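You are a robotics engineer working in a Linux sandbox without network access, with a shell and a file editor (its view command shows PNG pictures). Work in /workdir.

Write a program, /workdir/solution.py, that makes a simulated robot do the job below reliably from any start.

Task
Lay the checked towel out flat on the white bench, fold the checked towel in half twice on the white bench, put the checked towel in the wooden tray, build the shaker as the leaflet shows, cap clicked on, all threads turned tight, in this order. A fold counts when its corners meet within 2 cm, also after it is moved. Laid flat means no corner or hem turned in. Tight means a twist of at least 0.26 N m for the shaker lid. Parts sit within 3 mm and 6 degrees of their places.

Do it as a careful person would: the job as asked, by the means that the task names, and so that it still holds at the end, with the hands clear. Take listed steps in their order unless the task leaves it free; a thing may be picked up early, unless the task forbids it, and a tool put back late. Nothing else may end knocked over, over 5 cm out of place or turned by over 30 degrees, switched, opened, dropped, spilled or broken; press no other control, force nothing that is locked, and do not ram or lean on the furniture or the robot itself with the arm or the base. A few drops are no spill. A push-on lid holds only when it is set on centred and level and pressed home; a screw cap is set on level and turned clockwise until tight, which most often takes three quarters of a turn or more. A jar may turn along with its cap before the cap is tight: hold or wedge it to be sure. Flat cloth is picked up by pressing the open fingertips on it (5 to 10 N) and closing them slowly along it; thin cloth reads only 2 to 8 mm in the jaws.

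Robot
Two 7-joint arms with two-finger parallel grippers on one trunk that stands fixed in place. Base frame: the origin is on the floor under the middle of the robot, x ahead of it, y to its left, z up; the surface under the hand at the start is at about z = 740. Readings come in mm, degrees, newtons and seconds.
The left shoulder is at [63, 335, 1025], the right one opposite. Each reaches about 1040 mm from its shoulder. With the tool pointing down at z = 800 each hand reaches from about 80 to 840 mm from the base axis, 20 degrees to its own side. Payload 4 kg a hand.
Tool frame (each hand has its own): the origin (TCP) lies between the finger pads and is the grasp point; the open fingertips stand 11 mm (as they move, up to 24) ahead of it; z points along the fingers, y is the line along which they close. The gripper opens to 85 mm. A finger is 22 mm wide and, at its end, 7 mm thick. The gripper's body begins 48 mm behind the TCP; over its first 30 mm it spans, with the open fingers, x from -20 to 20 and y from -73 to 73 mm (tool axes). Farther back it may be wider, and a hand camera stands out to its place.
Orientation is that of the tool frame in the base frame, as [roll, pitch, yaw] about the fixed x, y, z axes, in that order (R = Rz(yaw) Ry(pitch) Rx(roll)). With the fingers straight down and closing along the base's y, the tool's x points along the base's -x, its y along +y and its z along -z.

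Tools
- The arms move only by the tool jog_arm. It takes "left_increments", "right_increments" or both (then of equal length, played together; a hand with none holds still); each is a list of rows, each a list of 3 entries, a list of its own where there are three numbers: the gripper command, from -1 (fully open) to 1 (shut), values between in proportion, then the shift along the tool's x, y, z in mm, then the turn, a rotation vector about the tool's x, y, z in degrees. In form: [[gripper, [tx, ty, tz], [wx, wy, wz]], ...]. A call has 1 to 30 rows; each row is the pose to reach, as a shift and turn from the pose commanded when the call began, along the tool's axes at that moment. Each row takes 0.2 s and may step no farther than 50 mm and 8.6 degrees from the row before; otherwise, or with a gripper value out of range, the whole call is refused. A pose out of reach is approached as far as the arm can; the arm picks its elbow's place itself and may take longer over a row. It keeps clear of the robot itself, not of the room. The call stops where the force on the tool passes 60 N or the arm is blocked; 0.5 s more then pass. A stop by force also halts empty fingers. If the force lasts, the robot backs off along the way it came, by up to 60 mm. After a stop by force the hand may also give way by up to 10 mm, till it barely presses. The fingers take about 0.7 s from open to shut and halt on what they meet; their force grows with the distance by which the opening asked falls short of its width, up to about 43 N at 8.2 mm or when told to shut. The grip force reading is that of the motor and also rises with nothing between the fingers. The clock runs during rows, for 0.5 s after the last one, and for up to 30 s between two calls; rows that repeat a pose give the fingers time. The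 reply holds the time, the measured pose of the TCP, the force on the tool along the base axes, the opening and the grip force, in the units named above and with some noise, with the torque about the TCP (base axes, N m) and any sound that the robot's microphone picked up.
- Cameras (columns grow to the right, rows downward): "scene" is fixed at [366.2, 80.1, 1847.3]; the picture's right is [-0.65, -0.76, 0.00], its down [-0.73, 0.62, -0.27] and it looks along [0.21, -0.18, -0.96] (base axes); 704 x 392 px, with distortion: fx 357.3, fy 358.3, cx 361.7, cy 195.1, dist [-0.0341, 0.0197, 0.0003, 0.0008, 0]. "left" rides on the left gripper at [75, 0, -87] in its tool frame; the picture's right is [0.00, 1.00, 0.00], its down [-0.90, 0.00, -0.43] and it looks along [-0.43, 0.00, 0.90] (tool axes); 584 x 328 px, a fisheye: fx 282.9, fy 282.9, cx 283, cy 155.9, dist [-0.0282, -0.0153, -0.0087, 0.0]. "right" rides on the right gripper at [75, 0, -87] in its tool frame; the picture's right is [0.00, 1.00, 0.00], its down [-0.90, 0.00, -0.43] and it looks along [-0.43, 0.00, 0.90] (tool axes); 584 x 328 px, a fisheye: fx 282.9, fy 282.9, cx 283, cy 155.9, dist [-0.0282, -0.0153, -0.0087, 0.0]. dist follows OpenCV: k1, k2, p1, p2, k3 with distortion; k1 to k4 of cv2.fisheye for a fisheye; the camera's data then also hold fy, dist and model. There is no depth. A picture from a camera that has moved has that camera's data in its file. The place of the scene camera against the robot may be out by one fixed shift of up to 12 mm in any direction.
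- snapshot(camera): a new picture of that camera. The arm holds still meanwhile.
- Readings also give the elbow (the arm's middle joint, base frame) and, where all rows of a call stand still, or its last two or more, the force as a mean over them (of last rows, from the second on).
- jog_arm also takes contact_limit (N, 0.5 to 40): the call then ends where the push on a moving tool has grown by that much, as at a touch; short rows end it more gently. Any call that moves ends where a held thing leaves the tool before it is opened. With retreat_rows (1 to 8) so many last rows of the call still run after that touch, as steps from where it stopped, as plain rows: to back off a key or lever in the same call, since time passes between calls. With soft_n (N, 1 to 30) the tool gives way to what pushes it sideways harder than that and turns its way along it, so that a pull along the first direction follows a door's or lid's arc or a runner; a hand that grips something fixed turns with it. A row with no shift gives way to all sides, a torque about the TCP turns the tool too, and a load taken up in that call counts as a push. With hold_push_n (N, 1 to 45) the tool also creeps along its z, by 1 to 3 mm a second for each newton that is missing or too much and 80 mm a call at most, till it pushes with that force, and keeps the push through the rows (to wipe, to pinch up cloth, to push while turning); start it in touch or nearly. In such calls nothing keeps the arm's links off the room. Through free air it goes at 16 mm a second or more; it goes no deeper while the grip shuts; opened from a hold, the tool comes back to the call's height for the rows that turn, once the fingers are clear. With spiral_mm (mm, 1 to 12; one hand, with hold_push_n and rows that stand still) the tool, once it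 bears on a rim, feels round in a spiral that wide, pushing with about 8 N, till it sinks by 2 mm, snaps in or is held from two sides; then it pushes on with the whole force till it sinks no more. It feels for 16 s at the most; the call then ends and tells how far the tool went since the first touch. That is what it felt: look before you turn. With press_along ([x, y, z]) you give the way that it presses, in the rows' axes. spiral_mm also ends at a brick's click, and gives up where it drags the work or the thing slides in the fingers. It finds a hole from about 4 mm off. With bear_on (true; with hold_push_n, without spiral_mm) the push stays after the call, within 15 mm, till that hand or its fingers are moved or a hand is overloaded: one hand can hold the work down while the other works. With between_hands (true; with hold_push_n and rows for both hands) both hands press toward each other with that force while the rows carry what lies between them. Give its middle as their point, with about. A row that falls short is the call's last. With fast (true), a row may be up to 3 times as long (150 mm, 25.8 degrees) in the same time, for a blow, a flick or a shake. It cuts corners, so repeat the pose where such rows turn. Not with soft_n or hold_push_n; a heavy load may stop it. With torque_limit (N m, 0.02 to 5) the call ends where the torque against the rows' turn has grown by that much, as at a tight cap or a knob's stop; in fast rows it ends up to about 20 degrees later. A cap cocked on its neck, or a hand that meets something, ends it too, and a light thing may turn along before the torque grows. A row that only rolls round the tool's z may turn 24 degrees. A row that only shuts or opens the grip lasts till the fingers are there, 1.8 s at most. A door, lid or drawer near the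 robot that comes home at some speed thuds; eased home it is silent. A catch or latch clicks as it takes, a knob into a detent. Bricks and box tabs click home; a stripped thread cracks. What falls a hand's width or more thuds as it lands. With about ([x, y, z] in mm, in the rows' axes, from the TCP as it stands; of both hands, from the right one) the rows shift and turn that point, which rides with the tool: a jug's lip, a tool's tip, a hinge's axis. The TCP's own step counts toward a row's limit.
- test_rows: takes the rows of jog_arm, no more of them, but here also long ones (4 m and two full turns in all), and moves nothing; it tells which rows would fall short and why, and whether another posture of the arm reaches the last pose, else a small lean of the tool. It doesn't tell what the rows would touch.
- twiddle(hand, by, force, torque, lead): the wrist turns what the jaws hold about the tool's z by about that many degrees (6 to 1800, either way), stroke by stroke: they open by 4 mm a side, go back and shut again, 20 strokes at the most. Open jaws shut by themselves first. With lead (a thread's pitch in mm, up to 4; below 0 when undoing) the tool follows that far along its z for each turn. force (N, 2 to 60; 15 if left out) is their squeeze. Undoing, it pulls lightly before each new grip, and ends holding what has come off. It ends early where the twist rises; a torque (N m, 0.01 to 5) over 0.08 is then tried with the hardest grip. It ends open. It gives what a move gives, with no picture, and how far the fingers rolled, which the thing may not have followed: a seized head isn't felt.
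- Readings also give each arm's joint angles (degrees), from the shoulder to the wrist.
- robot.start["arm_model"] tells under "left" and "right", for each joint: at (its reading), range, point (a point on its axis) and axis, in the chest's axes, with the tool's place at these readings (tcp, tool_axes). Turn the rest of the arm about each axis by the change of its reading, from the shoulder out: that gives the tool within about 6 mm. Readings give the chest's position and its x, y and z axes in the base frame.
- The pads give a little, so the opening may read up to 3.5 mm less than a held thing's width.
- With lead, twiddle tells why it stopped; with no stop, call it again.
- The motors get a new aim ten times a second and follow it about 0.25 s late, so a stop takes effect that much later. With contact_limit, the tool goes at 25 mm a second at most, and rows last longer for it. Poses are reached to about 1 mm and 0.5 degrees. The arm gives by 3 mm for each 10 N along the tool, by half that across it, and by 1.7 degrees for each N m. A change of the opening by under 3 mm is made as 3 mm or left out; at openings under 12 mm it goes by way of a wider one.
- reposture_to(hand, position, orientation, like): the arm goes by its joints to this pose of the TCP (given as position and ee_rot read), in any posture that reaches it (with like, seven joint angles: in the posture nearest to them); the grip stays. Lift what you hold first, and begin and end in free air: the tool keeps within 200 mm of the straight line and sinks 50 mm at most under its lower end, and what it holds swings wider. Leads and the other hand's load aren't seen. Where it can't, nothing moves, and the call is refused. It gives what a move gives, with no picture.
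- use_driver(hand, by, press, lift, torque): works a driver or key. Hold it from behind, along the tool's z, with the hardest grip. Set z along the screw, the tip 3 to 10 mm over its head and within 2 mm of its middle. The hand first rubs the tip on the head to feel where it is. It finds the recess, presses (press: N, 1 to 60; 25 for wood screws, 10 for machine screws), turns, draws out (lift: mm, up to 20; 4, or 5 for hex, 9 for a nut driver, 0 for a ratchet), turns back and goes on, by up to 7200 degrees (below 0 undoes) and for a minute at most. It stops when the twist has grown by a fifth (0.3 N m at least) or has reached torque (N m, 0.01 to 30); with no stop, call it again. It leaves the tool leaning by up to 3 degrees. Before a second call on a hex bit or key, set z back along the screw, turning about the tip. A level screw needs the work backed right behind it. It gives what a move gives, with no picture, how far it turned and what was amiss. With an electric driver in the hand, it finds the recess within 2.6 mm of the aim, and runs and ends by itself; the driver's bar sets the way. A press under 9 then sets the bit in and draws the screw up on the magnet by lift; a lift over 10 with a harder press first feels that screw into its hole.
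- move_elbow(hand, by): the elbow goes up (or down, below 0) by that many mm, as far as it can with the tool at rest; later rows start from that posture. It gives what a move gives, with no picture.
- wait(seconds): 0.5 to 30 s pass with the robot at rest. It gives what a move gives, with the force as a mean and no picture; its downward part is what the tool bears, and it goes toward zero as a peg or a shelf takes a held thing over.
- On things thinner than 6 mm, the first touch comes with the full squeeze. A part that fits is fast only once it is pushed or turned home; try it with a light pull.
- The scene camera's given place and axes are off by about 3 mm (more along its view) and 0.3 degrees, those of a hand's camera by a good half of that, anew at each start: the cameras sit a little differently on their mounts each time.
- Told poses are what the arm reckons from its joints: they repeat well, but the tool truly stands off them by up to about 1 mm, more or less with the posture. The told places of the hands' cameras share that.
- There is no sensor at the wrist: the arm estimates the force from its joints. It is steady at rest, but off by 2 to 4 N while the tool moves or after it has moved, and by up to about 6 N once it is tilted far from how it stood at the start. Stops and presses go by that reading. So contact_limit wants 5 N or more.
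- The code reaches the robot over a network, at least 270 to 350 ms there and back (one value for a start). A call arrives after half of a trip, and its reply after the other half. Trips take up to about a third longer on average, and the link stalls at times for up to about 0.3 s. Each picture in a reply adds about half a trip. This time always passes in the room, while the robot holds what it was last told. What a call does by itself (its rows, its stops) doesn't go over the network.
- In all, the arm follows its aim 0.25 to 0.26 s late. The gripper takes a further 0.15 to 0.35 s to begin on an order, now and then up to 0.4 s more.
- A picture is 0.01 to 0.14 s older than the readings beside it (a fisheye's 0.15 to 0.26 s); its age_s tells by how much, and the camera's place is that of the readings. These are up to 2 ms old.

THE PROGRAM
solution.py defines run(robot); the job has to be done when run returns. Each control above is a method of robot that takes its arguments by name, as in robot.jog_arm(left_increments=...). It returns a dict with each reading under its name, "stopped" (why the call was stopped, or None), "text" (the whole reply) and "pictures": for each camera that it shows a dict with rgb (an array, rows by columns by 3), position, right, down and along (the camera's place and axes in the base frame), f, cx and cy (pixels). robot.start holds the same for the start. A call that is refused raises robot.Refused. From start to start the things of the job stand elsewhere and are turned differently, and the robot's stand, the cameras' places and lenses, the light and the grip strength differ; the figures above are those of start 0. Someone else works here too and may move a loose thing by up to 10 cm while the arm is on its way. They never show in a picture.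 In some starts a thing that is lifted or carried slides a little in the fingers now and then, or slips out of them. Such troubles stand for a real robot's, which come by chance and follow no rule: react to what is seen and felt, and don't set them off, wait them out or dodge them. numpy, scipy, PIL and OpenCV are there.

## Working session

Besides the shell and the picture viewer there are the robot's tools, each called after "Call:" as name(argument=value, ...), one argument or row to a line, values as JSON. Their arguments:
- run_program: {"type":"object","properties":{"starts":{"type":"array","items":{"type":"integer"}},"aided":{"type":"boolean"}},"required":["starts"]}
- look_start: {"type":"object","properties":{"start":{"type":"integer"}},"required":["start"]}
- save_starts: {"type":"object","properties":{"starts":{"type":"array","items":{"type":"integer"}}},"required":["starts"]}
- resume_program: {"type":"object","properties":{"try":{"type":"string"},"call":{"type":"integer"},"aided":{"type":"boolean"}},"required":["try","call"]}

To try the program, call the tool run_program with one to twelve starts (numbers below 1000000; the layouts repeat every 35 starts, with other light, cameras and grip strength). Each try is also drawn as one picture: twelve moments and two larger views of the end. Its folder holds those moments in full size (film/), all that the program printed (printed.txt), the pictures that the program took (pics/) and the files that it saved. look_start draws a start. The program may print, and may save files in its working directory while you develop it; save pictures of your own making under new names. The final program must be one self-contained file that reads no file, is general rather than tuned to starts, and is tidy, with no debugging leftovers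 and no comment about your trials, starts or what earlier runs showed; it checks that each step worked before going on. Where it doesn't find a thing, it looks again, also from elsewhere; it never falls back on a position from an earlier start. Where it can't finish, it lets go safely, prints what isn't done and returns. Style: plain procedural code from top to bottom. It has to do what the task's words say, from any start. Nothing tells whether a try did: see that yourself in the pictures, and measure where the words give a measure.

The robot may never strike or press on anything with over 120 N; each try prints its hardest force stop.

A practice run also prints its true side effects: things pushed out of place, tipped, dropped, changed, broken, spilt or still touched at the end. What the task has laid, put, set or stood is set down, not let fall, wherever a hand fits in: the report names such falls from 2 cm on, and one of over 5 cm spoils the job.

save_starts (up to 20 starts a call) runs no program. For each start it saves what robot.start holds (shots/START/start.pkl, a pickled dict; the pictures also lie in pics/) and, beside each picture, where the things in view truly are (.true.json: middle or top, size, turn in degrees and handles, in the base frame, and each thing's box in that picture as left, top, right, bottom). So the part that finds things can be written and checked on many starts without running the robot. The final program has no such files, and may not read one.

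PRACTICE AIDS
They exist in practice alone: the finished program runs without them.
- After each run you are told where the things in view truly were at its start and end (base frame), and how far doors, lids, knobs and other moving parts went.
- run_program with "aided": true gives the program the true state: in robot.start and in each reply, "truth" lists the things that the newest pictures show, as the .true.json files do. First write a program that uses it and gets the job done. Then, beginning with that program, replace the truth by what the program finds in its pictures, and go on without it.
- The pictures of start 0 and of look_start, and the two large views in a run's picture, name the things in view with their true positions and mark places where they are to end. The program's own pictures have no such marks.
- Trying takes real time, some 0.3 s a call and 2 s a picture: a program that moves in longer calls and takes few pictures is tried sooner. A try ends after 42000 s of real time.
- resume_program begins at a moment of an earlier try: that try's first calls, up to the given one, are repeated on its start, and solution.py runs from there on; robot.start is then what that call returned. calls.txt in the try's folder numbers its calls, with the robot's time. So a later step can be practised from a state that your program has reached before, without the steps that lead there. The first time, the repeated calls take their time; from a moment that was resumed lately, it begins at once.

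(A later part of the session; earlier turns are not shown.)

View /tmp/v.png

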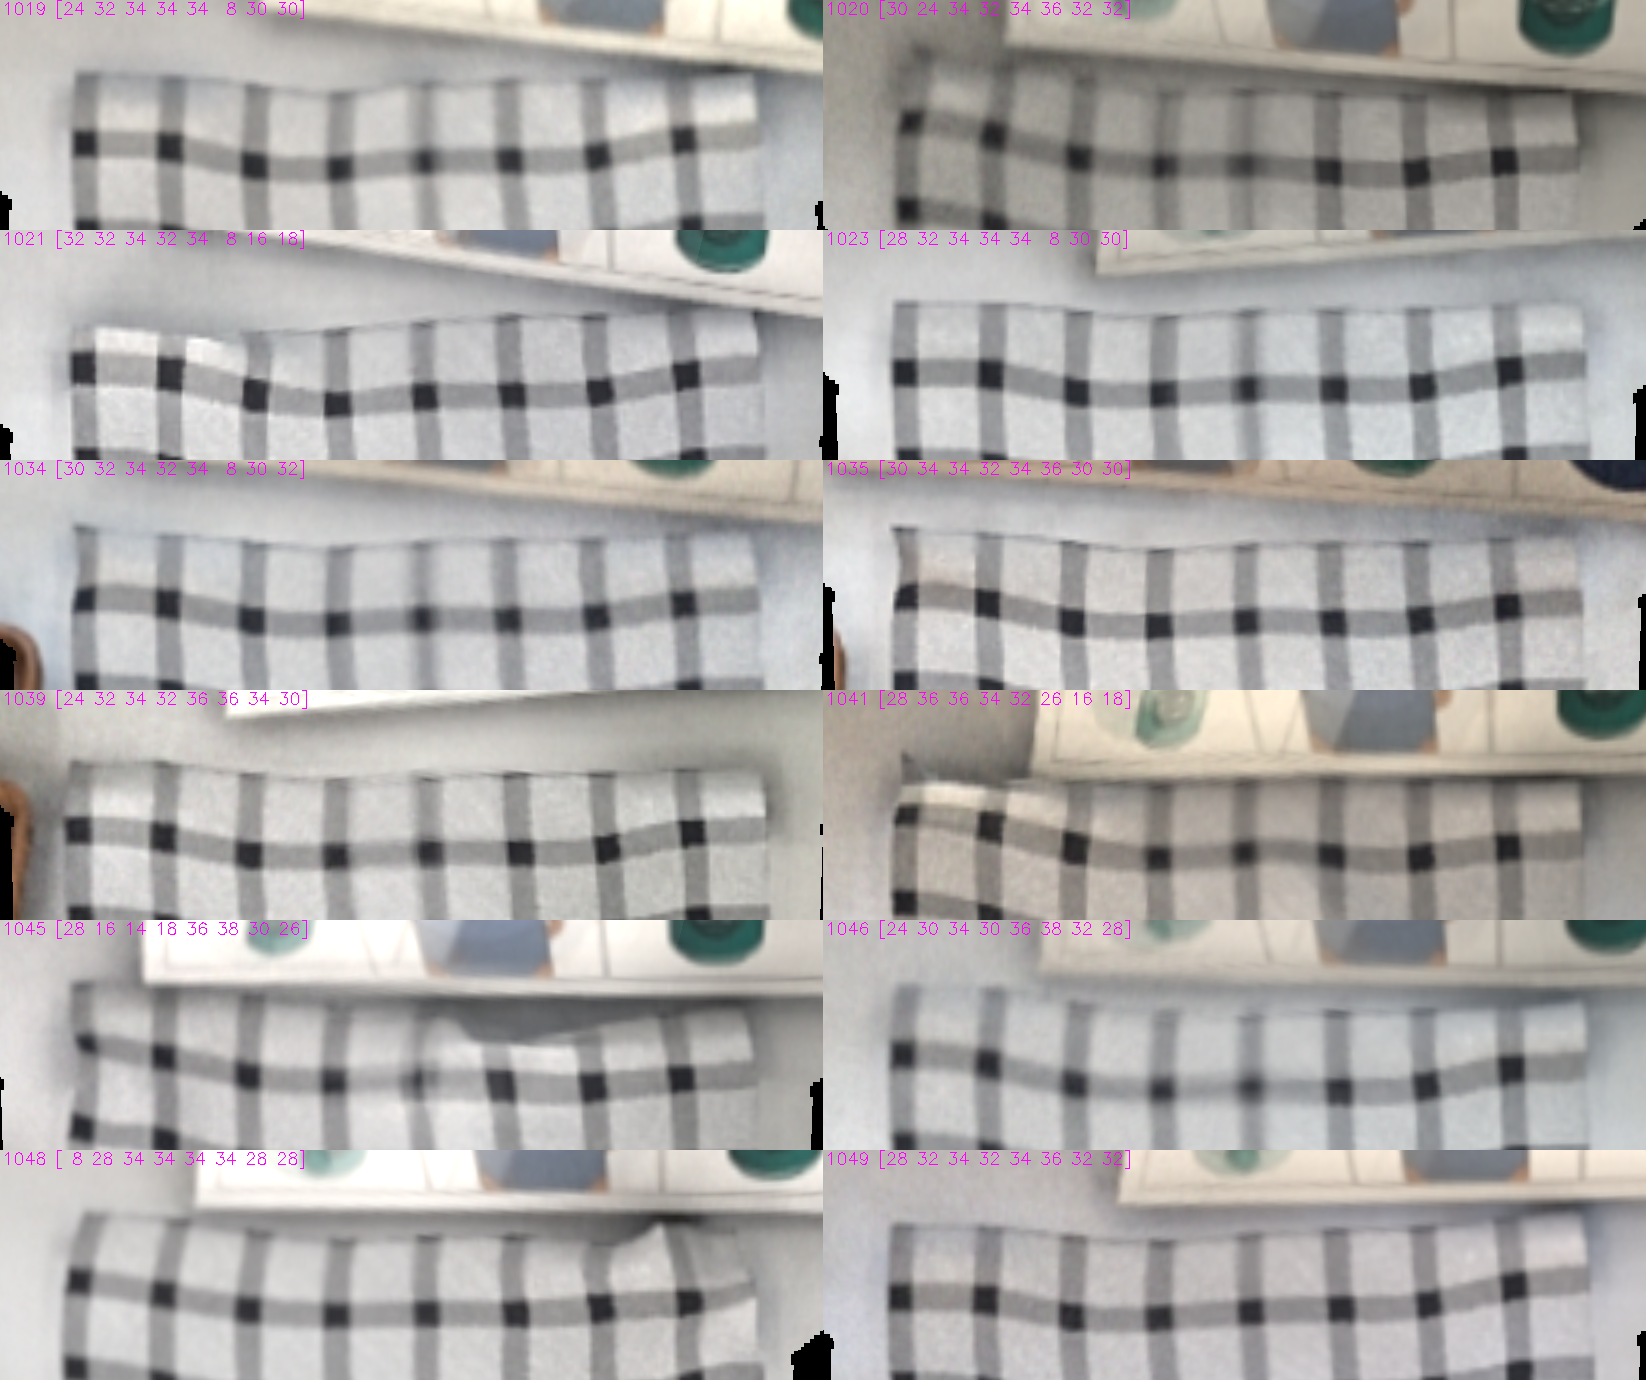

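```bash
cd /workdir; wc -l src/*.py; cat src/a_motion.py
```

```text
  229 src/a_motion.py
  347 src/b_eyes.py
  537 src/c_towel.py
  497 src/d_shaker.py
    3 src/variants.py
  139 src/z_dev.py
 1752 total
"""Lays the towel flat, folds it twice, puts it in the tray and builds the shaker. Units: mm, degrees, newtons."""
import math
import re

import cv2
import numpy as np
from scipy.optimize import least_squares, minimize
from scipy.spatial.transform import Rotation

TOP = 740.0
UP = np.array([0.0, 0.0, 1.0])
HANDS = ("left", "right")
SHOULDER = {"left": np.array([63.0, 335.0, 1025.0]), "right": np.array([63.0, -335.0, 1025.0])}
UPRIGHT = (0, 0, 0)

now = {}    # the robot, its last reply, what it has heard, and the opening last asked of each hand
aim = {}    # the yaw and tilt with which each hand carries the cloth
scene = {}  # what the cameras have found


class Trouble(Exception):
    """A step has not worked."""


# ---------------------------------------------------------------- geometry

def unit(v):
    return np.array(v, float) / np.linalg.norm(v)


def heading(angle):
    return np.array([math.cos(math.radians(angle)), math.sin(math.radians(angle)), 0.0])


def bearing(v):
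    return math.degrees(math.atan2(v[1], v[0]))


def left_of(v):
    return np.array([-v[1], v[0]])


def turn(vector):
    return Rotation.from_rotvec(np.asarray(vector, float), degrees=True).as_matrix()


def turn_vector(r):
    return Rotation.from_matrix(r).as_rotvec(degrees=True)


def down(yaw):
    """Fingers straight down, with the hand's camera on the side that yaw points to."""
    return turn(UP * yaw) @ np.diag([1.0, -1.0, -1.0])


def yaw_across(direction, near):
    """The yaw nearest to near at which the fingers close along this direction."""
    return (bearing(direction) - near) % 180 - 90 + near


def tip_reach(opening):
    """How far the fingertips stand ahead of the TCP."""
    return math.sqrt(57 ** 2 - (opening / 2 - 5.5) ** 2) - 33


def wrist_span(hand, p, r):
    return np.linalg.norm(p - 309.5 * r[:, 2] - SHOULDER[hand])


def lean(hand, p, yaw, tilt=UPRIGHT):
    """Fingers down and tilted as asked, leant further where the wrist would be too far from the shoulder or too near."""
    axis, r, angle = heading(bearing(p - SHOULDER[hand]) - 90), turn(tilt) @ down(yaw), 0.0
    while wrist_span(hand, p, turn(axis * angle) @ r) > 720 and angle < 75:
        angle += 0.5
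    while wrist_span(hand, p, turn(axis * angle) @ r) < 290 and angle > -45:
        angle -= 0.5
    return turn(axis * angle) @ r


def by_tips(hand, tips, yaw, tilt=UPRIGHT, opening=0):
    """The pose that has the point between the fingertips at tips."""
    r = lean(hand, tips + 24 * UP, yaw, tilt)
    return tips - tip_reach(opening) * r[:, 2], r, opening


def by_finger(point, r, opening, side):
    """The pose that has the tip of one finger at this point; the other lies to this side along the tool's y."""
    return point - r[:, 2] * tip_reach(opening) + side * r[:, 1] * opening / 2, r, opening


def rolled(hand, tips, roll):
    """Fingers closing sideways and pointing to the left by roll."""
    for pitch in np.arange(0, 30.5, 0.5):
        tilt = turn([roll, 0, 0]) @ turn([0, pitch, 0])
        r = tilt @ down(0)
        if wrist_span(hand, tips - 24 * r[:, 2], r) >= 296:
            break
    return lean(hand, tips + 24 * UP, 0, turn_vector(tilt))


def line(p0, r0, p, r, opening, step=45, count=1):
    """The poses along a straight way, in at least count rows."""
    w = turn_vector(r @ r0.T)
    count = max(count, math.ceil(np.linalg.norm(p - p0) / step), math.ceil(np.linalg.norm(w) / 7.5))
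    return [(p0 + (p - p0) * k / count, turn(w * k / count) @ r0, opening) for k in range(1, count + 1)]


def tool_pose(hand, angles):
    model = now["robot"].start["arm_model"][hand]
    r, p = np.eye(3), np.array(now["robot"].start["chest position"], float)
    for axis, point, at, angle in zip(model["axis"], model["point"], model["at"], angles):
        step = turn(unit(axis) * (angle - at))
        p, r = p + r @ (point - step @ point), r @ step
    return r @ model["tcp"] + p, r @ np.array(model["tool_axes"]).T


def upright_posture(hand, p, r):
    """Joint angles for this pose with the elbow up."""
    model = now["robot"].start["arm_model"][hand]
    limits = np.array(model["range"])

    def miss(angles):
        position, orientation = tool_pose(hand, angles)
        return np.r_[position - p, 5 * turn_vector(orientation @ r.T), 0.05 * angles[2]]
    best = None
    for roll in (0, 110, -110):
        first = [bearing(p - SHOULDER[hand]) * model["axis"][0][2], 25, 0, 85, 0, 70, roll]
        fit = least_squares(miss, first, bounds=(limits[:, 0] + 3, limits[:, 1] - 3), max_nfev=40)
        if best is None or fit.cost < best.cost - 0.1:
            best = fit
        if best.cost < 0.05:
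            break
    return best.x


# ---------------------------------------------------------------- readings and motion

def pos(hand):
    return np.array(now["reply"][hand + "_position"], float)


def rot(hand):
    return Rotation.from_euler("xyz", now["reply"][hand + "_ee_rot"], degrees=True).as_matrix()


def tip(hand, opening=0):
    return pos(hand) + tip_reach(opening) * rot(hand)[:, 2]


def gap(hand):
    return now["reply"][hand + "_finger_gap"]


def here(hand, opening, shift=(0, 0, 0)):
    return pos(hand) + shift, rot(hand), opening


def call(control, **arguments):
    """Runs one of the robot's controls, and gives the reason why it stopped, or an empty text."""
    now["reply"] = reply = getattr(now["robot"], control)(**arguments)
    log_reply(control, arguments, reply)  #dev
    now["heard"] += "".join(re.findall(r"heard:.*", reply["text"]))
    stopped = reply["stopped"] or ""
    if "blocked" in stopped or "passed its limit" in stopped:
        raise Trouble("an arm met something on its way")
    return stopped


def rows_to(hand, path):
    p0, r0 = pos(hand), rot(hand)
    return [[float(np.clip(1 - opening / 42.5, -1, 1)), (r0.T @ (p - p0)).tolist(), turn_vector(r0.T @ r).tolist()]
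            for p, r, opening in path]


def play(paths, **options):
    """Takes one hand or both through lists of (position, orientation, opening). Gives the reason for a stop."""
    fine = {hand: [here(hand, 0)] for hand in paths}
    for poses in zip(*paths.values()):
        count = max(len(line(*fine[hand][-1][:2], *pose, 48)) for hand, pose in zip(paths, poses))
        for hand, pose in zip(paths, poses):
            fine[hand] += line(*fine[hand][-1][:2], *pose, 48, count)
    stopped = call("jog_arm", **{hand + "_increments": rows_to(hand, path[1:31]) for hand, path in fine.items()}, **options)
    now.update({hand: path[:31][-1][2] for hand, path in fine.items()})
    done = int(re.search(r"row (\d+)|$", stopped)[1] or 30)
    still_held = "left the tool" in stopped and all(gap(hand) > 0.4 for hand in paths)
    rest = {hand: path[done + 1:] for hand, path in fine.items() if path[done + 1:]}
    if stopped and not still_held:
        return stopped
    return play(rest, **options) if rest else ""


def move(hand, p, r=None, opening=None, step=45, **options):
    r, opening = rot(hand) if r is None else r, now[hand] if opening is None else opening
    return play({hand: line(pos(hand), rot(hand), np.array(p, float), r, opening, step)}, **options)


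def glide(goals):
    """Straight ways for one hand or both, ending together."""
    play({hand: [goal] for hand, goal in goals.items()})


def swing(hand, p, r):
    """Goes to a pose by the joints, and ends with the elbow up."""
    p = np.array(p, float)
    try:
        call("reposture_to", hand=hand, position=p.tolist(), like=upright_posture(hand, p, r).tolist(),
             orientation=Rotation.from_matrix(r).as_euler("xyz", degrees=True).tolist())
    except now["robot"].Refused:
        log("    >> REFUSED swing", hand, p.round())  #dev
        move(hand, p, r)


def jaws(hand, opening):
    play({hand: [here(hand, opening)]})


def sink(hand, z, limit=6):
    """Goes gently down to this height. Tells whether it touched something on the way."""
    return "changed by" in move(hand, np.r_[pos(hand)[:2], z], step=2.5, contact_limit=limit)


def bear(paths, newtons, **options):
    """Presses with this force over and above what the hands read in free air."""
    idle = np.mean([now["reply"][hand + "_force"][2] for hand in paths])
    return play(paths, hold_push_n=float(np.clip(newtons + idle, max(4, newtons - 3), min(45, newtons + 8))), **options)


def downward(hand):
    return (-rot(hand)[2]).tolist()
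```

```bash
cd /workdir; cat src/c_towel.py | head -520
```

```text
# ---------------------------------------------------------------- holding cloth

def clamp(hands):
    """Shuts the fingers with their full force, which they only reach once they are off the bench."""
    play({hand: [here(hand, 6), here(hand, 6, 3 * UP), here(hand, 0, 3 * UP), here(hand, 0, 3 * UP)] for hand in hands})
    for _ in range(3):
        weak = [hand for hand in hands if now["reply"][hand + "_finger_force"] < 19]
        if weak:
            play({hand: [here(hand, gap(hand) + 4, UP), here(hand, 0, UP), here(hand, 0, UP)] for hand in weak})


def pinch(spots, opening):
    """Presses the open fingertips on the cloth at {hand: (place, yaw)} and closes them along it."""
    aim.update({hand: (yaw, UPRIGHT) for hand, (place, yaw) in spots.items()})
    glide({hand: by_tips(hand, np.r_[place, TOP + 60], yaw, opening=opening) for hand, (place, yaw) in spots.items()})
    for opening in (opening, opening + 6, opening + 12):
        goals = {hand: by_tips(hand, np.r_[place, TOP + 8], yaw, opening=opening) for hand, (place, yaw) in spots.items()}
        play({hand: line(pos(hand), rot(hand), *goal, step=99, count=3) + [goal] * 2 for hand, goal in goals.items()})
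        closing = [opening] * 3 + list(np.linspace(opening, 13, (opening - 8) // 5))
        bear({hand: [here(hand, g, rot(hand)[:, 2] * (tip_reach(opening) - tip_reach(g))) for g in closing] for hand in spots}, 7)
        clamp(list(spots))
        spots = {hand: spots[hand] for hand in spots if gap(hand) < 0.5}
        if not spots:
            return
        play({hand: [here(hand, opening + 6)] * 2 for hand in spots})
    raise Trouble("the fingers did not catch the towel")


def sweep(goals, count, power=1.0, yaws=None, tilt=None):
    """Carries pinched cloth to {hand: fingertips}, starting and ending softly. With a power over 1 it goes across early."""
    progress = np.cumsum(np.convolve(np.ones(count), np.ones(4))) / (4 * count)
    paths = {}
    for hand, goal in goals.items():
        start, (yaw0, tilt0) = tip(hand), aim[hand]
        aim[hand] = yaw1, tilt1 = yaws[hand] if yaws else yaw0, tilt0 if tilt is None else tilt
        offset = turn_vector(rot(hand) @ by_tips(hand, start, yaw0, tilt0)[1].T)
        paths[hand] = []
        for s in progress:
            tips = start + (goal - start) * [1 - (1 - s) ** power, 1 - (1 - s) ** power, s]
            r = by_tips(hand, tips, yaw0 + (yaw1 - yaw0) * s, np.multiply(tilt0, 1 - s) + np.multiply(tilt1, s))[1]
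            r = turn(offset * (1 - s)) @ r
            paths[hand].append((tips - 24 * r[:, 2], r, 0))
    play(paths)
    check_held(goals)


def check_held(hands):
    if any(gap(hand) < 0.4 for hand in hands):
        raise Trouble("the towel slipped out of the fingers")


def has_layers(hand, count):
    return 1.07 * count - 0.38 < gap(hand) < count + 3.3


def let_go(hands, opening, rise=80):
    play({hand: [here(hand, opening)] * 3 + line(pos(hand), rot(hand), *here(hand, opening, (UP - rot(hand)[:, 2]) * rise / 2), count=5)
          for hand in hands})


def scoop(hand, place, inward, opening):
    """Takes the cloth by an edge that lies on the bench: one finger holds it down while the other slides in under it."""
    def pose(g, lead=0):
        tilt = np.cross(np.r_[inward, 0], UP) * min(10, math.degrees(math.asin(2 / (g + 7))))
        p, r, _ = by_tips(hand, np.r_[place + inward * (opening - 10 - g / 2), TOP + 9], yaw_across(inward, 0), tilt, g)
        return p, r, max(13, g - lead)
    first = pose(opening)
    move(hand, first[0] + 40 * UP, first[1], opening)
    if move(hand, first[0], step=8, contact_limit=12):
        return False
    tw("scoop", hand)  #dev
    closing = [pose(g, 5) for g in np.linspace(opening, 13, (opening - 8) // 5)]
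    bear({hand: [first] * 3 + closing}, 10, press_along=downward(hand))
    clamp([hand])
    log("    >> scoop", gap(hand))  #dev
    tw("scooped", hand)  #dev
    return has_layers(hand, 2)


def grip_overhang(hand, place, inward, r, opening, way, bite, layers):
    """Takes a hem that hangs over the bench's edge by its two faces, or else lets it be. The lower fingertip follows way: (inward, z)."""
    side = np.sign(r[:2, 1] @ inward)
    drift = 1.3 * (r[:2, 2] - inward * (r[:2, 2] @ inward)) / -r[2, 2]

    def pose(s, z, g=opening):
        return by_finger(np.r_[place + inward * s + drift * (TOP + 8 - z), z], r, g, side)
    entry = pose(*way[0])
    move(hand, pose(way[0][0], TOP + 50)[0], r, opening)
    move(hand, pose(way[0][0], TOP + 8)[0])
    if move(hand, entry[0], step=5, contact_limit=10):
        deepest = way[0][1] + pos(hand)[2] - entry[0][2] + 2
        log("    !! deepest", deepest)  #dev
        if deepest > TOP - 10:
            raise Trouble("there is no room for the fingers beside the bench")
        way = [(s, max(z, deepest)) for s, z in way]
    play({hand: line(pos(hand), rot(hand), *pose(*way[1]), count=3) + [pose(*point) for point in way[2:] + way[-1:]]})
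    tw("under", hand)  #dev
    last, z = way[-1]
    closing = [pose(last + (bite - last) * s, z, opening + (13 - opening) * s) for s in (0.2, 0.4, 0.6, 0.8, 1, 1)]
    play({hand: closing + [pose(bite, z, 0)] * 3})
    if now["reply"][hand + "_finger_force"] < 19:
        clamp([hand])
    log("    >> overhang", gap(hand))  #dev
    if has_layers(hand, layers):
        return True
    play({hand: closing[::-1] + [pose(*point) for point in way[::-1]] + [pose(way[0][0], TOP + 50)]})
    return False


def slide_off(hand, way, opening):
    """Opens a little, with the lower finger kept still, draws the fingers out along this way and lifts them."""
    tips, r = tip(hand), rot(hand)
    shifts = [np.multiply(way, s) for s in (0, 0, 0, *range(0, 50, 5))]
    play({hand: [by_finger(tips + shift, r, opening, -1) for shift in shifts + [shifts[-1] + z * UP for z in (15, 50)]]})


# ---------------------------------------------------------------- the towel

LONG, WIDE = 452.0, 314.0


def look_pose(hand, centre):
    """A pose beside centre from which the hand's camera looks straight down."""
    side = 1 if hand == "left" else -1
    return np.r_[centre + [0, side * 165], TOP + 260], turn([-25 * side, 0, 0]) @ down(-90 * side), 85


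def look_down(centre):
    goals = {hand: look_pose(hand, np.array(centre, float)) for hand in HANDS}
    for hand in reversed(HANDS):
        if np.linalg.norm(turn_vector(goals[hand][1] @ rot(hand).T)) > 50:
            swing(hand, *goals[hand][:2])
    glide(goals)
    return [snap(hand) for hand in HANDS]


def find_scene():
    """Finds the towel, the bench's front edge, the foot of the leaflet and the tray."""
    first = [prepared(now["robot"].start["pictures"][hand], 85) for hand in HANDS]
    if now["reply"]["right_joint angles"][1] < 0 or now["reply"]["right_elbow"][1] < -450:
        call("move_elbow", hand="right", by=120)
    swing("left", [430, 200, 1080], down(-120))
    first.append(snap("left"))
    outline = towel_outline(first, (550, -100), 450)
    centres = [(520, -100), (520, 80), (520, -250)]
    if outline is not None:
        centres.insert(0, outline.mean(0))
    for _ in range(6):
        centre = centres.pop(0)
        mark("start")  #dev
        pics = look_down(centre)
        outline = towel_outline(pics, centre, 330)
        if outline is not None and np.linalg.norm(outline.mean(0) - centre) < 25:
            break
        if outline is not None:
            centres.insert(0, outline.mean(0))
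        if not centres:
            raise Trouble("the towel was not found")
    if outline is None:
        raise Trouble("the towel was not found")
    middle, near = outline.mean(0), outline[:, 0].min()
    edge = front_edge(pics, middle[1], near - 150, near + 25) or front_edge(look_down(centre - [80, 0]), middle[1], near - 220, near + 25)
    if edge is None:
        raise Trouble("the bench's edge was not found")
    scene.update(middle=middle, outline=outline, edge=edge, foot=leaflet_foot(pics, middle[1], edge + 385, edge + 560))
    scene["tray"] = tray_pose(first + pics, middle + [30, 320], edge) or look_at_tray(middle + [30, 320])
    log("    >> scene", middle.round(), round(edge, 1), [round(scene["foot"](middle[1] + y)) for y in (-156, 156)], scene["tray"])  #dev
    return pics


def look_at_tray(guess):
    for shift in ((0, -50), (0, 70), (110, 0), (-90, 0)):
        p = np.r_[guess + shift, TOP + 280]
        swing("left", p, lean("left", p, -90))
        mark("tray")  #dev
        tray = tray_pose([snap("left")], guess, scene["edge"])
        if tray:
            log("    >> tray", tray)  #dev
            return tray
    raise Trouble("the tray was not found")


def tray_rim(near, far):
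    """The y of the tray's rightmost point between these distances from the bench's edge."""
    centre, angle = scene["tray"]
    corners = [centre + (a * heading(angle) + b * heading(angle + 90))[:2] for a, b in ((-145, 110), (-145, -110), (145, -110), (145, 110))]
    rim = np.vstack([np.linspace(a, b, 40) for a, b in zip(corners, corners[1:])])
    return rim[(rim[:, 0] > scene["edge"] + near) & (rim[:, 0] < scene["edge"] + far), 1].min(initial=1000)


def nudge_tray():
    """Slides the tray a little to the left where it leaves the towel too little room. Tells whether it did."""
    need = min(40, scene["middle"][1] + max(191 - tray_rim(-50, 240), 161 - tray_rim(-50, LONG + 13)))
    log("    >> nudge", round(need))  #dev
    if need < 8:
        return False
    centre, angle = scene["tray"]
    pose = lambda s, z: by_tips("left", np.r_[centre, TOP + z] + s * heading(angle + 90), angle - 90, opening=85)
    move("left", *pose(60, 140))
    move("left", *pose(60, 16), step=20)
    move("left", *pose(93 + need, 16), step=6, contact_limit=25)
    play({"left": [here("left", 85, shift) for shift in ((0, -12, 0), (0, -12, 120))]})
    scene["tray"] = look_at_tray(centre + [0, need])
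    return True


def pinch_row(cells, row, left, right, opening):
    """Pinches the towel with both hands, at these offsets (away, to the left) from the two outer squares of a row."""
    a, b = check_at(cells, row, 7)[0], check_at(cells, row, 0)[0]
    across = unit(a - b)
    axes = np.array([-left_of(across), across])
    pinch({"left": (a + left @ axes, yaw_across(axes[0], -90)), "right": (b + right @ axes, yaw_across(axes[0], 90))}, opening)


def lay_back(y, longer):
    """Lifts the pinched towel, so that its flaps fall open, and lays it down with its far hem first. It hangs longer by {hand: mm}."""
    edge, left, right = scene["edge"], tip("left"), tip("right")
    sides = {"left": left[1], "right": right[1] + 4}
    sweep({hand: np.array([left[0] - 33, sides[hand], TOP + 290 + longer[hand]]) for hand in HANDS}, 12, yaws={"left": -90, "right": 90})
    y -= (sides["left"] + sides["right"]) / 2
    sweep({hand: np.array([edge + 380, y + sides[hand], TOP + 270 + longer[hand]]) for hand in HANDS}, 7)
    sweep({hand: np.array([edge + 125 - longer[hand], y + sides[hand], TOP + 35 + 0.7 * longer[hand]]) for hand in HANDS}, 14, 1.35)
    let_go(HANDS, 45)


def shake_out(pics, y):
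    """Takes the crumpled towel at two squares on its far side and lays it down anew."""
    outline = towel_outline(pics, scene["middle"], 330)
    if outline is None:
        raise Trouble("the towel was lost from sight")
    dots = np.array([p for pic in pics for p in dark_checks(pic, TOP + 4)])

    def square(offset):
        nearest = dots[np.linalg.norm(dots - outline.mean(0) - offset, axis=1).argmin()]
        return dots[np.linalg.norm(dots - nearest, axis=1) < 14].mean(0)
    pinch({"left": (square((34, 129)) + [14.5, -5], -90), "right": (square((72, -140)) + [8, -18], 90)}, 50)
    lay_back(y - 18, {"left": 0, "right": 35})


def drape(cells, reach, y, far):
    """Hangs the towel by the ends of its far hem in front of the bench, and draws it up over the edge till that hem is at far."""
    def hold(columns, aside):
        seen = [column for column in columns if (0, column) in cells] or columns[:1]
        column = next((column for column in seen if reach[column] >= 22), seen[0])
        return 14 if reach[column] >= 22 else -5, aside if column == columns[0] else PITCH * (column - columns[0])
    edge = scene["edge"]
    holds = {"left": hold((7, 6, 5), -5), "right": hold((0, 1, 2), -19)}
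    pinch_row(cells, 0, holds["left"], holds["right"], 46)
    span = 7 * PITCH + holds["left"][1] - holds["right"][1]
    span = np.clip(np.linalg.norm(tip("left") - tip("right")), span - 8, span + 1)
    sides = {"left": y + span / 2, "right": y - span / 2}
    to = lambda x, z, way: {hand: np.array([x, sides[hand], z]) + way * (holds[hand][0] - 14) for hand in HANDS}
    sweep(to(edge - 25, TOP + 445, UP), 22, 0.8, {"left": -90, "right": 90})
    sweep(to(edge - 20, TOP + 260, UP), 6)
    sweep(to(far - 32, TOP + 25, heading(0)), 22)
    sweep(to(far - 32, TOP + 8, heading(0)), 2)
    play({hand: [here(hand, 14, (x, 0, 0)) for x in (0, 0, 5.5, 11, 16.5, 22)]
          + [here(hand, 30, (22 - 17 * s, 0, 70 * s)) for s in (0.25, 0.5, 0.75, 1)] for hand in HANDS})


def row_counts(cells, rows):
    return np.array([sum((row, column) in cells for column in range(8)) for row in range(rows)])


def lies_flat(cells, reach, least, far):
    """All rows of squares show, but for one that hangs over the bench's edge, and the far hem runs out fully in at least so many columns."""
    counts = row_counts(cells, 11)
    if counts[:10].min() < 6 or counts[:10].sum() < 77 or ((reach >= 22) & (reach <= 40)).sum() < least:
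        return False
    return counts[10] >= 5 or check_at(cells, 10, 4)[0][0] < scene["edge"] + 10 and check_at(cells, 0, 4)[0][0] > far - 58


def lay_flat(pics):
    y = min(scene["middle"][1] + 8, tray_rim(-50, LONG + 13) - WIDE / 2 - 12)
    far = min(scene["foot"](y - WIDE / 2) + 2, scene["foot"](y + WIDE / 2) + 2, scene["edge"] + LONG + 13)
    cells, reach = {}, None
    for attempt in range(8):
        counts = row_counts(cells, 10)
        try:
            if counts[7:].sum() >= 16:
                mark("l1")  #dev
                pinch_row(cells, 6, (0, -13), (0, -10), 46)
                lay_back(y, {"left": 35, "right": 35})
            elif counts[:4].sum() >= 18:
                mark("flat")  #dev
                drape(cells, reach, y, far)
            else:
                mark("l1")  #dev
                shake_out(pics, y)
        except Trouble:
            log("    !! flat step failed")  #dev
            let_go_safely()
        pics = look_down((scene["edge"] + 215, y))
        cells = scene["cells"] = lattice(pics, TOP + 2.5)
        reach = hem_reach(pics, cells) if cells else None
        log("    >> rows", row_counts(cells, 11), reach)  #dev
        if lies_flat(cells, reach, 5 - attempt // 2, far):
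            return
    raise Trouble("the towel would not lie flat")


def fold_across():
    """Lifts the towel by its middle line, so that it hangs doubled, and draws it on to the bench with its hems overhanging."""
    edge = scene["edge"]
    y = min(scene["middle"][1] + 8, tray_rim(-50, 240) - 186)
    pinch_row(scene["cells"], 5, (4, -13), (6, -10), 44)
    span, skew = np.linalg.norm(tip("left") - tip("right")), 10
    left = y + WIDE / 2 - 18
    to = lambda x, z: {"left": np.array([x, left, z]), "right": np.array([x, left - span, z])}
    sweep(to(tip("left")[0], TOP + 250), 10, yaws={"left": -90, "right": 90})
    sweep(to(edge - 40, TOP + 250), 9)
    sweep(to(edge - 20, TOP + 160), 4)
    goals, slant = to(edge + 184, TOP + 12), math.degrees(skew / span)
    goals["right"][0] += skew
    sweep(goals, 18, yaws={"left": slant - 90, "right": slant + 90}, tilt=(0, 20, 0))
    let_go(HANDS, 30)
    for shift in (165, 130):
        mark("f1")  #dev
        scene["cells"] = lattice(look_down((max(edge + shift, 235 + shift), y)), TOP + 6)
        counts = row_counts(scene["cells"], 8)
        log("    >> rows", counts)  #dev
        if counts[1:5].sum() >= 26 and counts[6:].sum() <= 3:
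            return
    raise Trouble("the first fold is not even")


def carry(goals, rolls, count):
    """Carries the flap to {hand: fingertips}, while the hands roll to {hand: roll}."""
    paths = {}
    for hand, goal in goals.items():
        start, roll = tip(hand), now[hand + " roll"]
        offset = turn_vector(rot(hand) @ rolled(hand, start, roll).T)
        paths[hand] = []
        for s in np.arange(1, count + 1) / count:
            tips = start + (goal - start) * s
            r = turn(offset * (1 - s)) @ rolled(hand, tips, roll + (rolls[hand] - roll) * s)
            paths[hand].append((tips - 24 * r[:, 2], r, 0))
        now[hand + " roll"] = rolls[hand]
    play(paths)
    check_held(goals)


def take_left_side(cells):
    """The left hand takes the two overhanging corners and lifts the left edge by them. Then the right takes the far end of that edge."""
    edge, ahead, leftward = scene["edge"], np.array([1.0, 0]), np.array([0, 1.0])
    square, away, across = check_at(cells, 5, 7)
    corner = np.array([edge - 16, (square - 22 * away + 7 * across)[1]])
    above = np.r_[corner + 20, TOP + 120]
    swing("left", above, rolled("left", above, -28))
    square = check_at(cells, 0, 7)[0]
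    above = np.r_[square + [0, -145], TOP + 190]
    swing("right", above, lean("right", above, 0))
    play({"right": [by_tips("right", np.r_[square - 20 * away - 30 * across, TOP + z], 0, (0, 15, 0)) for z in (60, 60, 30, 12, 12)]})
    bear({"right": [here("right", 0)] * 4}, 9, press_along=downward("right"), bear_on=True)
    way = [(-16, TOP - 41), (16, TOP - 40), (16, TOP - 25), (19, TOP - 8), (26, TOP + 7)]
    r = rolled("left", np.r_[corner, TOP], -28)
    if not any(grip_overhang("left", corner + shift, -leftward, r, 85, way, 35, 2) for shift in ((0, 0), (1, 4), (2, -4), (0, 9))):
        raise Trouble("the fingers did not catch the two corners")
    tw("c shut", "left")  #dev
    move("right", pos("right") + 25 * UP, step=10)
    now.update({"left roll": -28, "right roll": 0})
    carry({"left": tip("left") + [3 - 75 * rot("left")[0, 2], -13, 53]}, {"left": -15}, 6)
    for attempt in range(5):
        above = np.r_[square + [0, -10], TOP + 120]
        move("right", above, lean("right", above, 0), 80)
        mark("rod")  #dev
        seen = end_check(snap("right"), square, ahead, leftward, 11)
        log("    >> rod end moved", None if seen is None else (seen - square).round())  #dev
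        if seen is not None and (seen - square)[1] > -20 and np.linalg.norm(seen - square) < 45:
            square = seen
        place = square - 10 * away + (5 - min(attempt, 3)) * across
        place[1] = max(place[1] - 4, min(place[1], tray_rim(place[0] - edge - 14, place[0] - edge + 14) - 26))
        if scoop("right", place, -across, 44):
            return
        let_go(["right"], 44, 40)
    raise Trouble("the fingers did not catch the end of the fold")


def slid_by(pics, corner, along):
    """How far the lower half has slid to the left at its near and its far end, going by its outer squares."""
    dots = np.array([p for pic in pics for p in dark_checks(pic, TOP + 4)]).reshape(-1, 2) - corner
    ahead, off = dots @ along, dots @ left_of(along) - 32
    outer = (off > -24) & (off < 7) & (ahead > 5) & (ahead < 240)
    halves = [off[outer & half] for half in (ahead < 120, ahead >= 120)]
    log("    >> outer", [h.round() for h in halves])  #dev
    return [np.median(half if len(half) else off[outer]) if outer.any() else 0 for half in halves]


def fold_along():
    """Turns the left half over on to the right one like a page, and aims it at where the lower corners are seen."""
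    square, away, across = check_at(scene["cells"], 5, 0)
    near = square - 22 * away - 32 * across
    take_left_side(scene["cells"])
    span = np.linalg.norm(tip("right") - tip("left")) + 1

    def flap(x, y, z, far_y, far_z, left_roll, right_roll, count):
        far = np.array([x + math.sqrt(span ** 2 - (far_y - y) ** 2 - (far_z - z) ** 2), far_y, TOP + far_z])
        carry({"left": np.array([x, y, TOP + z]), "right": far}, {"left": left_roll, "right": right_roll}, count)
    x, y = scene["edge"] + 35, tip("right")[1] - 8
    rest = max(min(tray_rim(-50, 240) - 212, scene["middle"][1] - 36), near[1] + 30)
    flap(x, y, 55, y + 4, 50, -15, -10, 6)
    flap(x, rest + 249, 74, rest + 246, 76, -10, -5, 8)
    flap(x, rest + 178, 130, rest + 166, 129, 0, 0, 6)
    mark("f2 top")  #dev
    ahead, leftward = np.array([1.0, 0]), np.array([0, 1.0])
    near = end_check(snap("left"), np.array([x - 5, rest + 36]), -ahead, -leftward)
    far = end_check(snap("right"), np.array([x + 200, rest + 20]), ahead, -leftward)
    log("    >> base", near, far)  #dev
    if near is None and far is None:
        raise Trouble("the towel's lower half was not seen")
    near, far = far - [203, -20] if near is None else near, near + [203, -20] if far is None else far
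    along = unit(far - near)
    near, far = near - 25 * along - 32 * left_of(along), far + 3 * along - 32 * left_of(along)

    def approach(short, z, far_z, roll, count):
        along = unit(far - near)
        x, y = near + 5 * along + 36 * left_of(along)
        flap(x, y + short, z, (far + 31 * left_of(along))[1] + short, far_z, roll, roll * 8 / 7, count)
    approach(128, 127, 130, 0, 2)
    approach(92, 100, 123, 13, 4)
    for short, z, far_z, roll, count in ((52, 62, 102, 26, 5), (22, 36, 72, 31, 4)):
        log("    >> corners", near.round(), far.round())  #dev
        approach(short, z, far_z, roll, count)
        mark("f2 pull")  #dev
        slid = slid_by([snap(hand) for hand in HANDS], near, unit(far - near))
        near, far = near + leftward * slid[0], far + leftward * slid[1]
    log("    >> corners", near.round(), far.round())  #dev
    approach(7, 21, 44, 34, 3)
    approach(0, 12, 15, 35, 3)
    tw("f2 laid", "left")  #dev
    slide_off("right", (0.15, -0.8, 0.5), 26)
    tw("f2 far off", "right")  #dev
    slide_off("left", (-1, 0, 0), 13)
    tw("f2 open", "left")  #dev
    above = np.r_[max(near[0] + 80, 380), near[1] + 300, TOP + 220]
    move("left", above, lean("left", above, 0), 85)
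    scene["packet"] = look_at_packet((near + far) / 2 + [0, WIDE / 4]) or (near, unit(far - near))


def packet_corner(pic):
    """The near right corner of the twice-folded towel, going by the squares of its top layer, and the direction of its long side."""
    cells = lattice([pic], TOP + 9)
    rows = np.flatnonzero(row_counts(cells, 8) >= 2)
    log("    >> packet", row_counts(cells, 8))  #dev
    if not 3 <= len(rows) <= 6:
        return None
    square, along, across = check_at(cells, rows[-1], 0)
    return (square - 33 * along, along) if abs(bearing(along)) < 25 else None


def look_at_packet(guess):
    for shift, height in ((25, 230), (-20, 190), (-60, 150)):
        p = np.r_[guess + [shift, 0], TOP + height]
        move("right", p, lean("right", p, 0), 85)
        mark("packet")  #dev
        pic = snap("right")
        packet = packet_corner(pic)
        if packet and np.linalg.norm(packet[0] + [LONG / 4, WIDE / 4] - guess) < 55:
            return packet
    if towel_outline([pic], guess, 200) is None:
        raise Trouble("the folded towel was not found")
    print("The folded towel's top layer is not smooth.")
    return None


def take_packet(r, opening):
    """The right hand slides the packet a little over the bench's edge, and the left takes all its layers there."""
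    edge, (corner, along) = scene["edge"], scene["packet"]
    x, y = corner + along * LONG / 2 + left_of(along) * (WIDE / 4 - 5)
    hem = np.array([min(corner[0], edge - 27), corner[1] + 24])
    aside, above = np.array([x + 32, y - 170, TOP + 220]), np.r_[hem + [10, 0], TOP + 130]
    move("right", aside, lean("right", aside, 0), 70)
    swing("left", above, r)
    stop = x + 11 + hem[0] - corner[0]
    push = [(x + 32, z) for z in (90, 60, 25, 8, 2, 2)] + [(s, 2) for s in (*np.linspace(x + 32, stop, 12), stop)]
    play({"right": [by_tips("right", np.array([s, y, TOP + z]), 0, opening=70) for s, z in push]})
    depth = 33 if edge > 260 else 20

    def push_on(by):
        play({"right": [here("right", 70, (-by * s, 0, 0)) for s in (0.25, 0.5, 0.75, 1, 1)]})
    for _ in range(4):
        for _ in range(3):
            mark("t pushed")  #dev
            packet = packet_corner(snap("left"))
            if not packet or np.linalg.norm(packet[0] + [0, 24] - hem) > 50:
                break
            hem[1], short = packet[0][1] + 24, packet[0][0] - hem[0]
            log("    >> short", round(short))  #dev
            if short < 5:
                hem[0] += np.clip(short, -6, 0)
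                break
            push_on(short)
        deep = min(edge - 7 - hem[0], 27)
        way = [(-9, TOP - depth), (deep, TOP - depth + 1), (deep, TOP - depth / 2), (deep, TOP - 5), (deep + 3, TOP + 7)]
        if grip_overhang("left", hem, np.array([1.0, 0]), r, opening, way, deep + 8, 4):
            tw("t pinched", "left")  #dev
            play({"right": [here("right", 70, shift) for shift in ((6, 0, 8), (8, 0, 50), (40, -200, 190))]})
            return
        move("left", above)
        if hem[0] > edge - 35:
            hem[0] -= 7
            push_on(7)
    raise Trouble("the fingers did not catch all the layers")


def put_in_tray():
    """Lifts the packet by its hems and draws it over the tray's far rim down into the tray."""
    centre, angle = scene["tray"] = look_at_tray(scene["tray"][0])
    slope, opening = (np.interp(scene["edge"], (230, 330), ends) for ends in ((30, 42), (85, 72)))
    sideways = np.clip((-200 - scene["packet"][0][1]) / 4.7, 0, 16)

    def slant(yaw, back):
        return turn_vector(turn(heading(yaw + 90) * -back) @ turn(heading(yaw) * -sideways))
    take_packet(turn(slant(0, slope)) @ down(-90), opening)
    aim["left"] = (-90, slant(0, slope))
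    sweep({"left": np.r_[tip("left")[:2] + [170, 0], TOP + 290]}, 15, 0.8, tilt=slant(0, 0))
    along = heading(angle)[:2]
    sweep({"left": np.r_[centre + 160 * along, TOP + 290]}, 14, yaws={"left": angle - 90}, tilt=slant(angle, 0))
```

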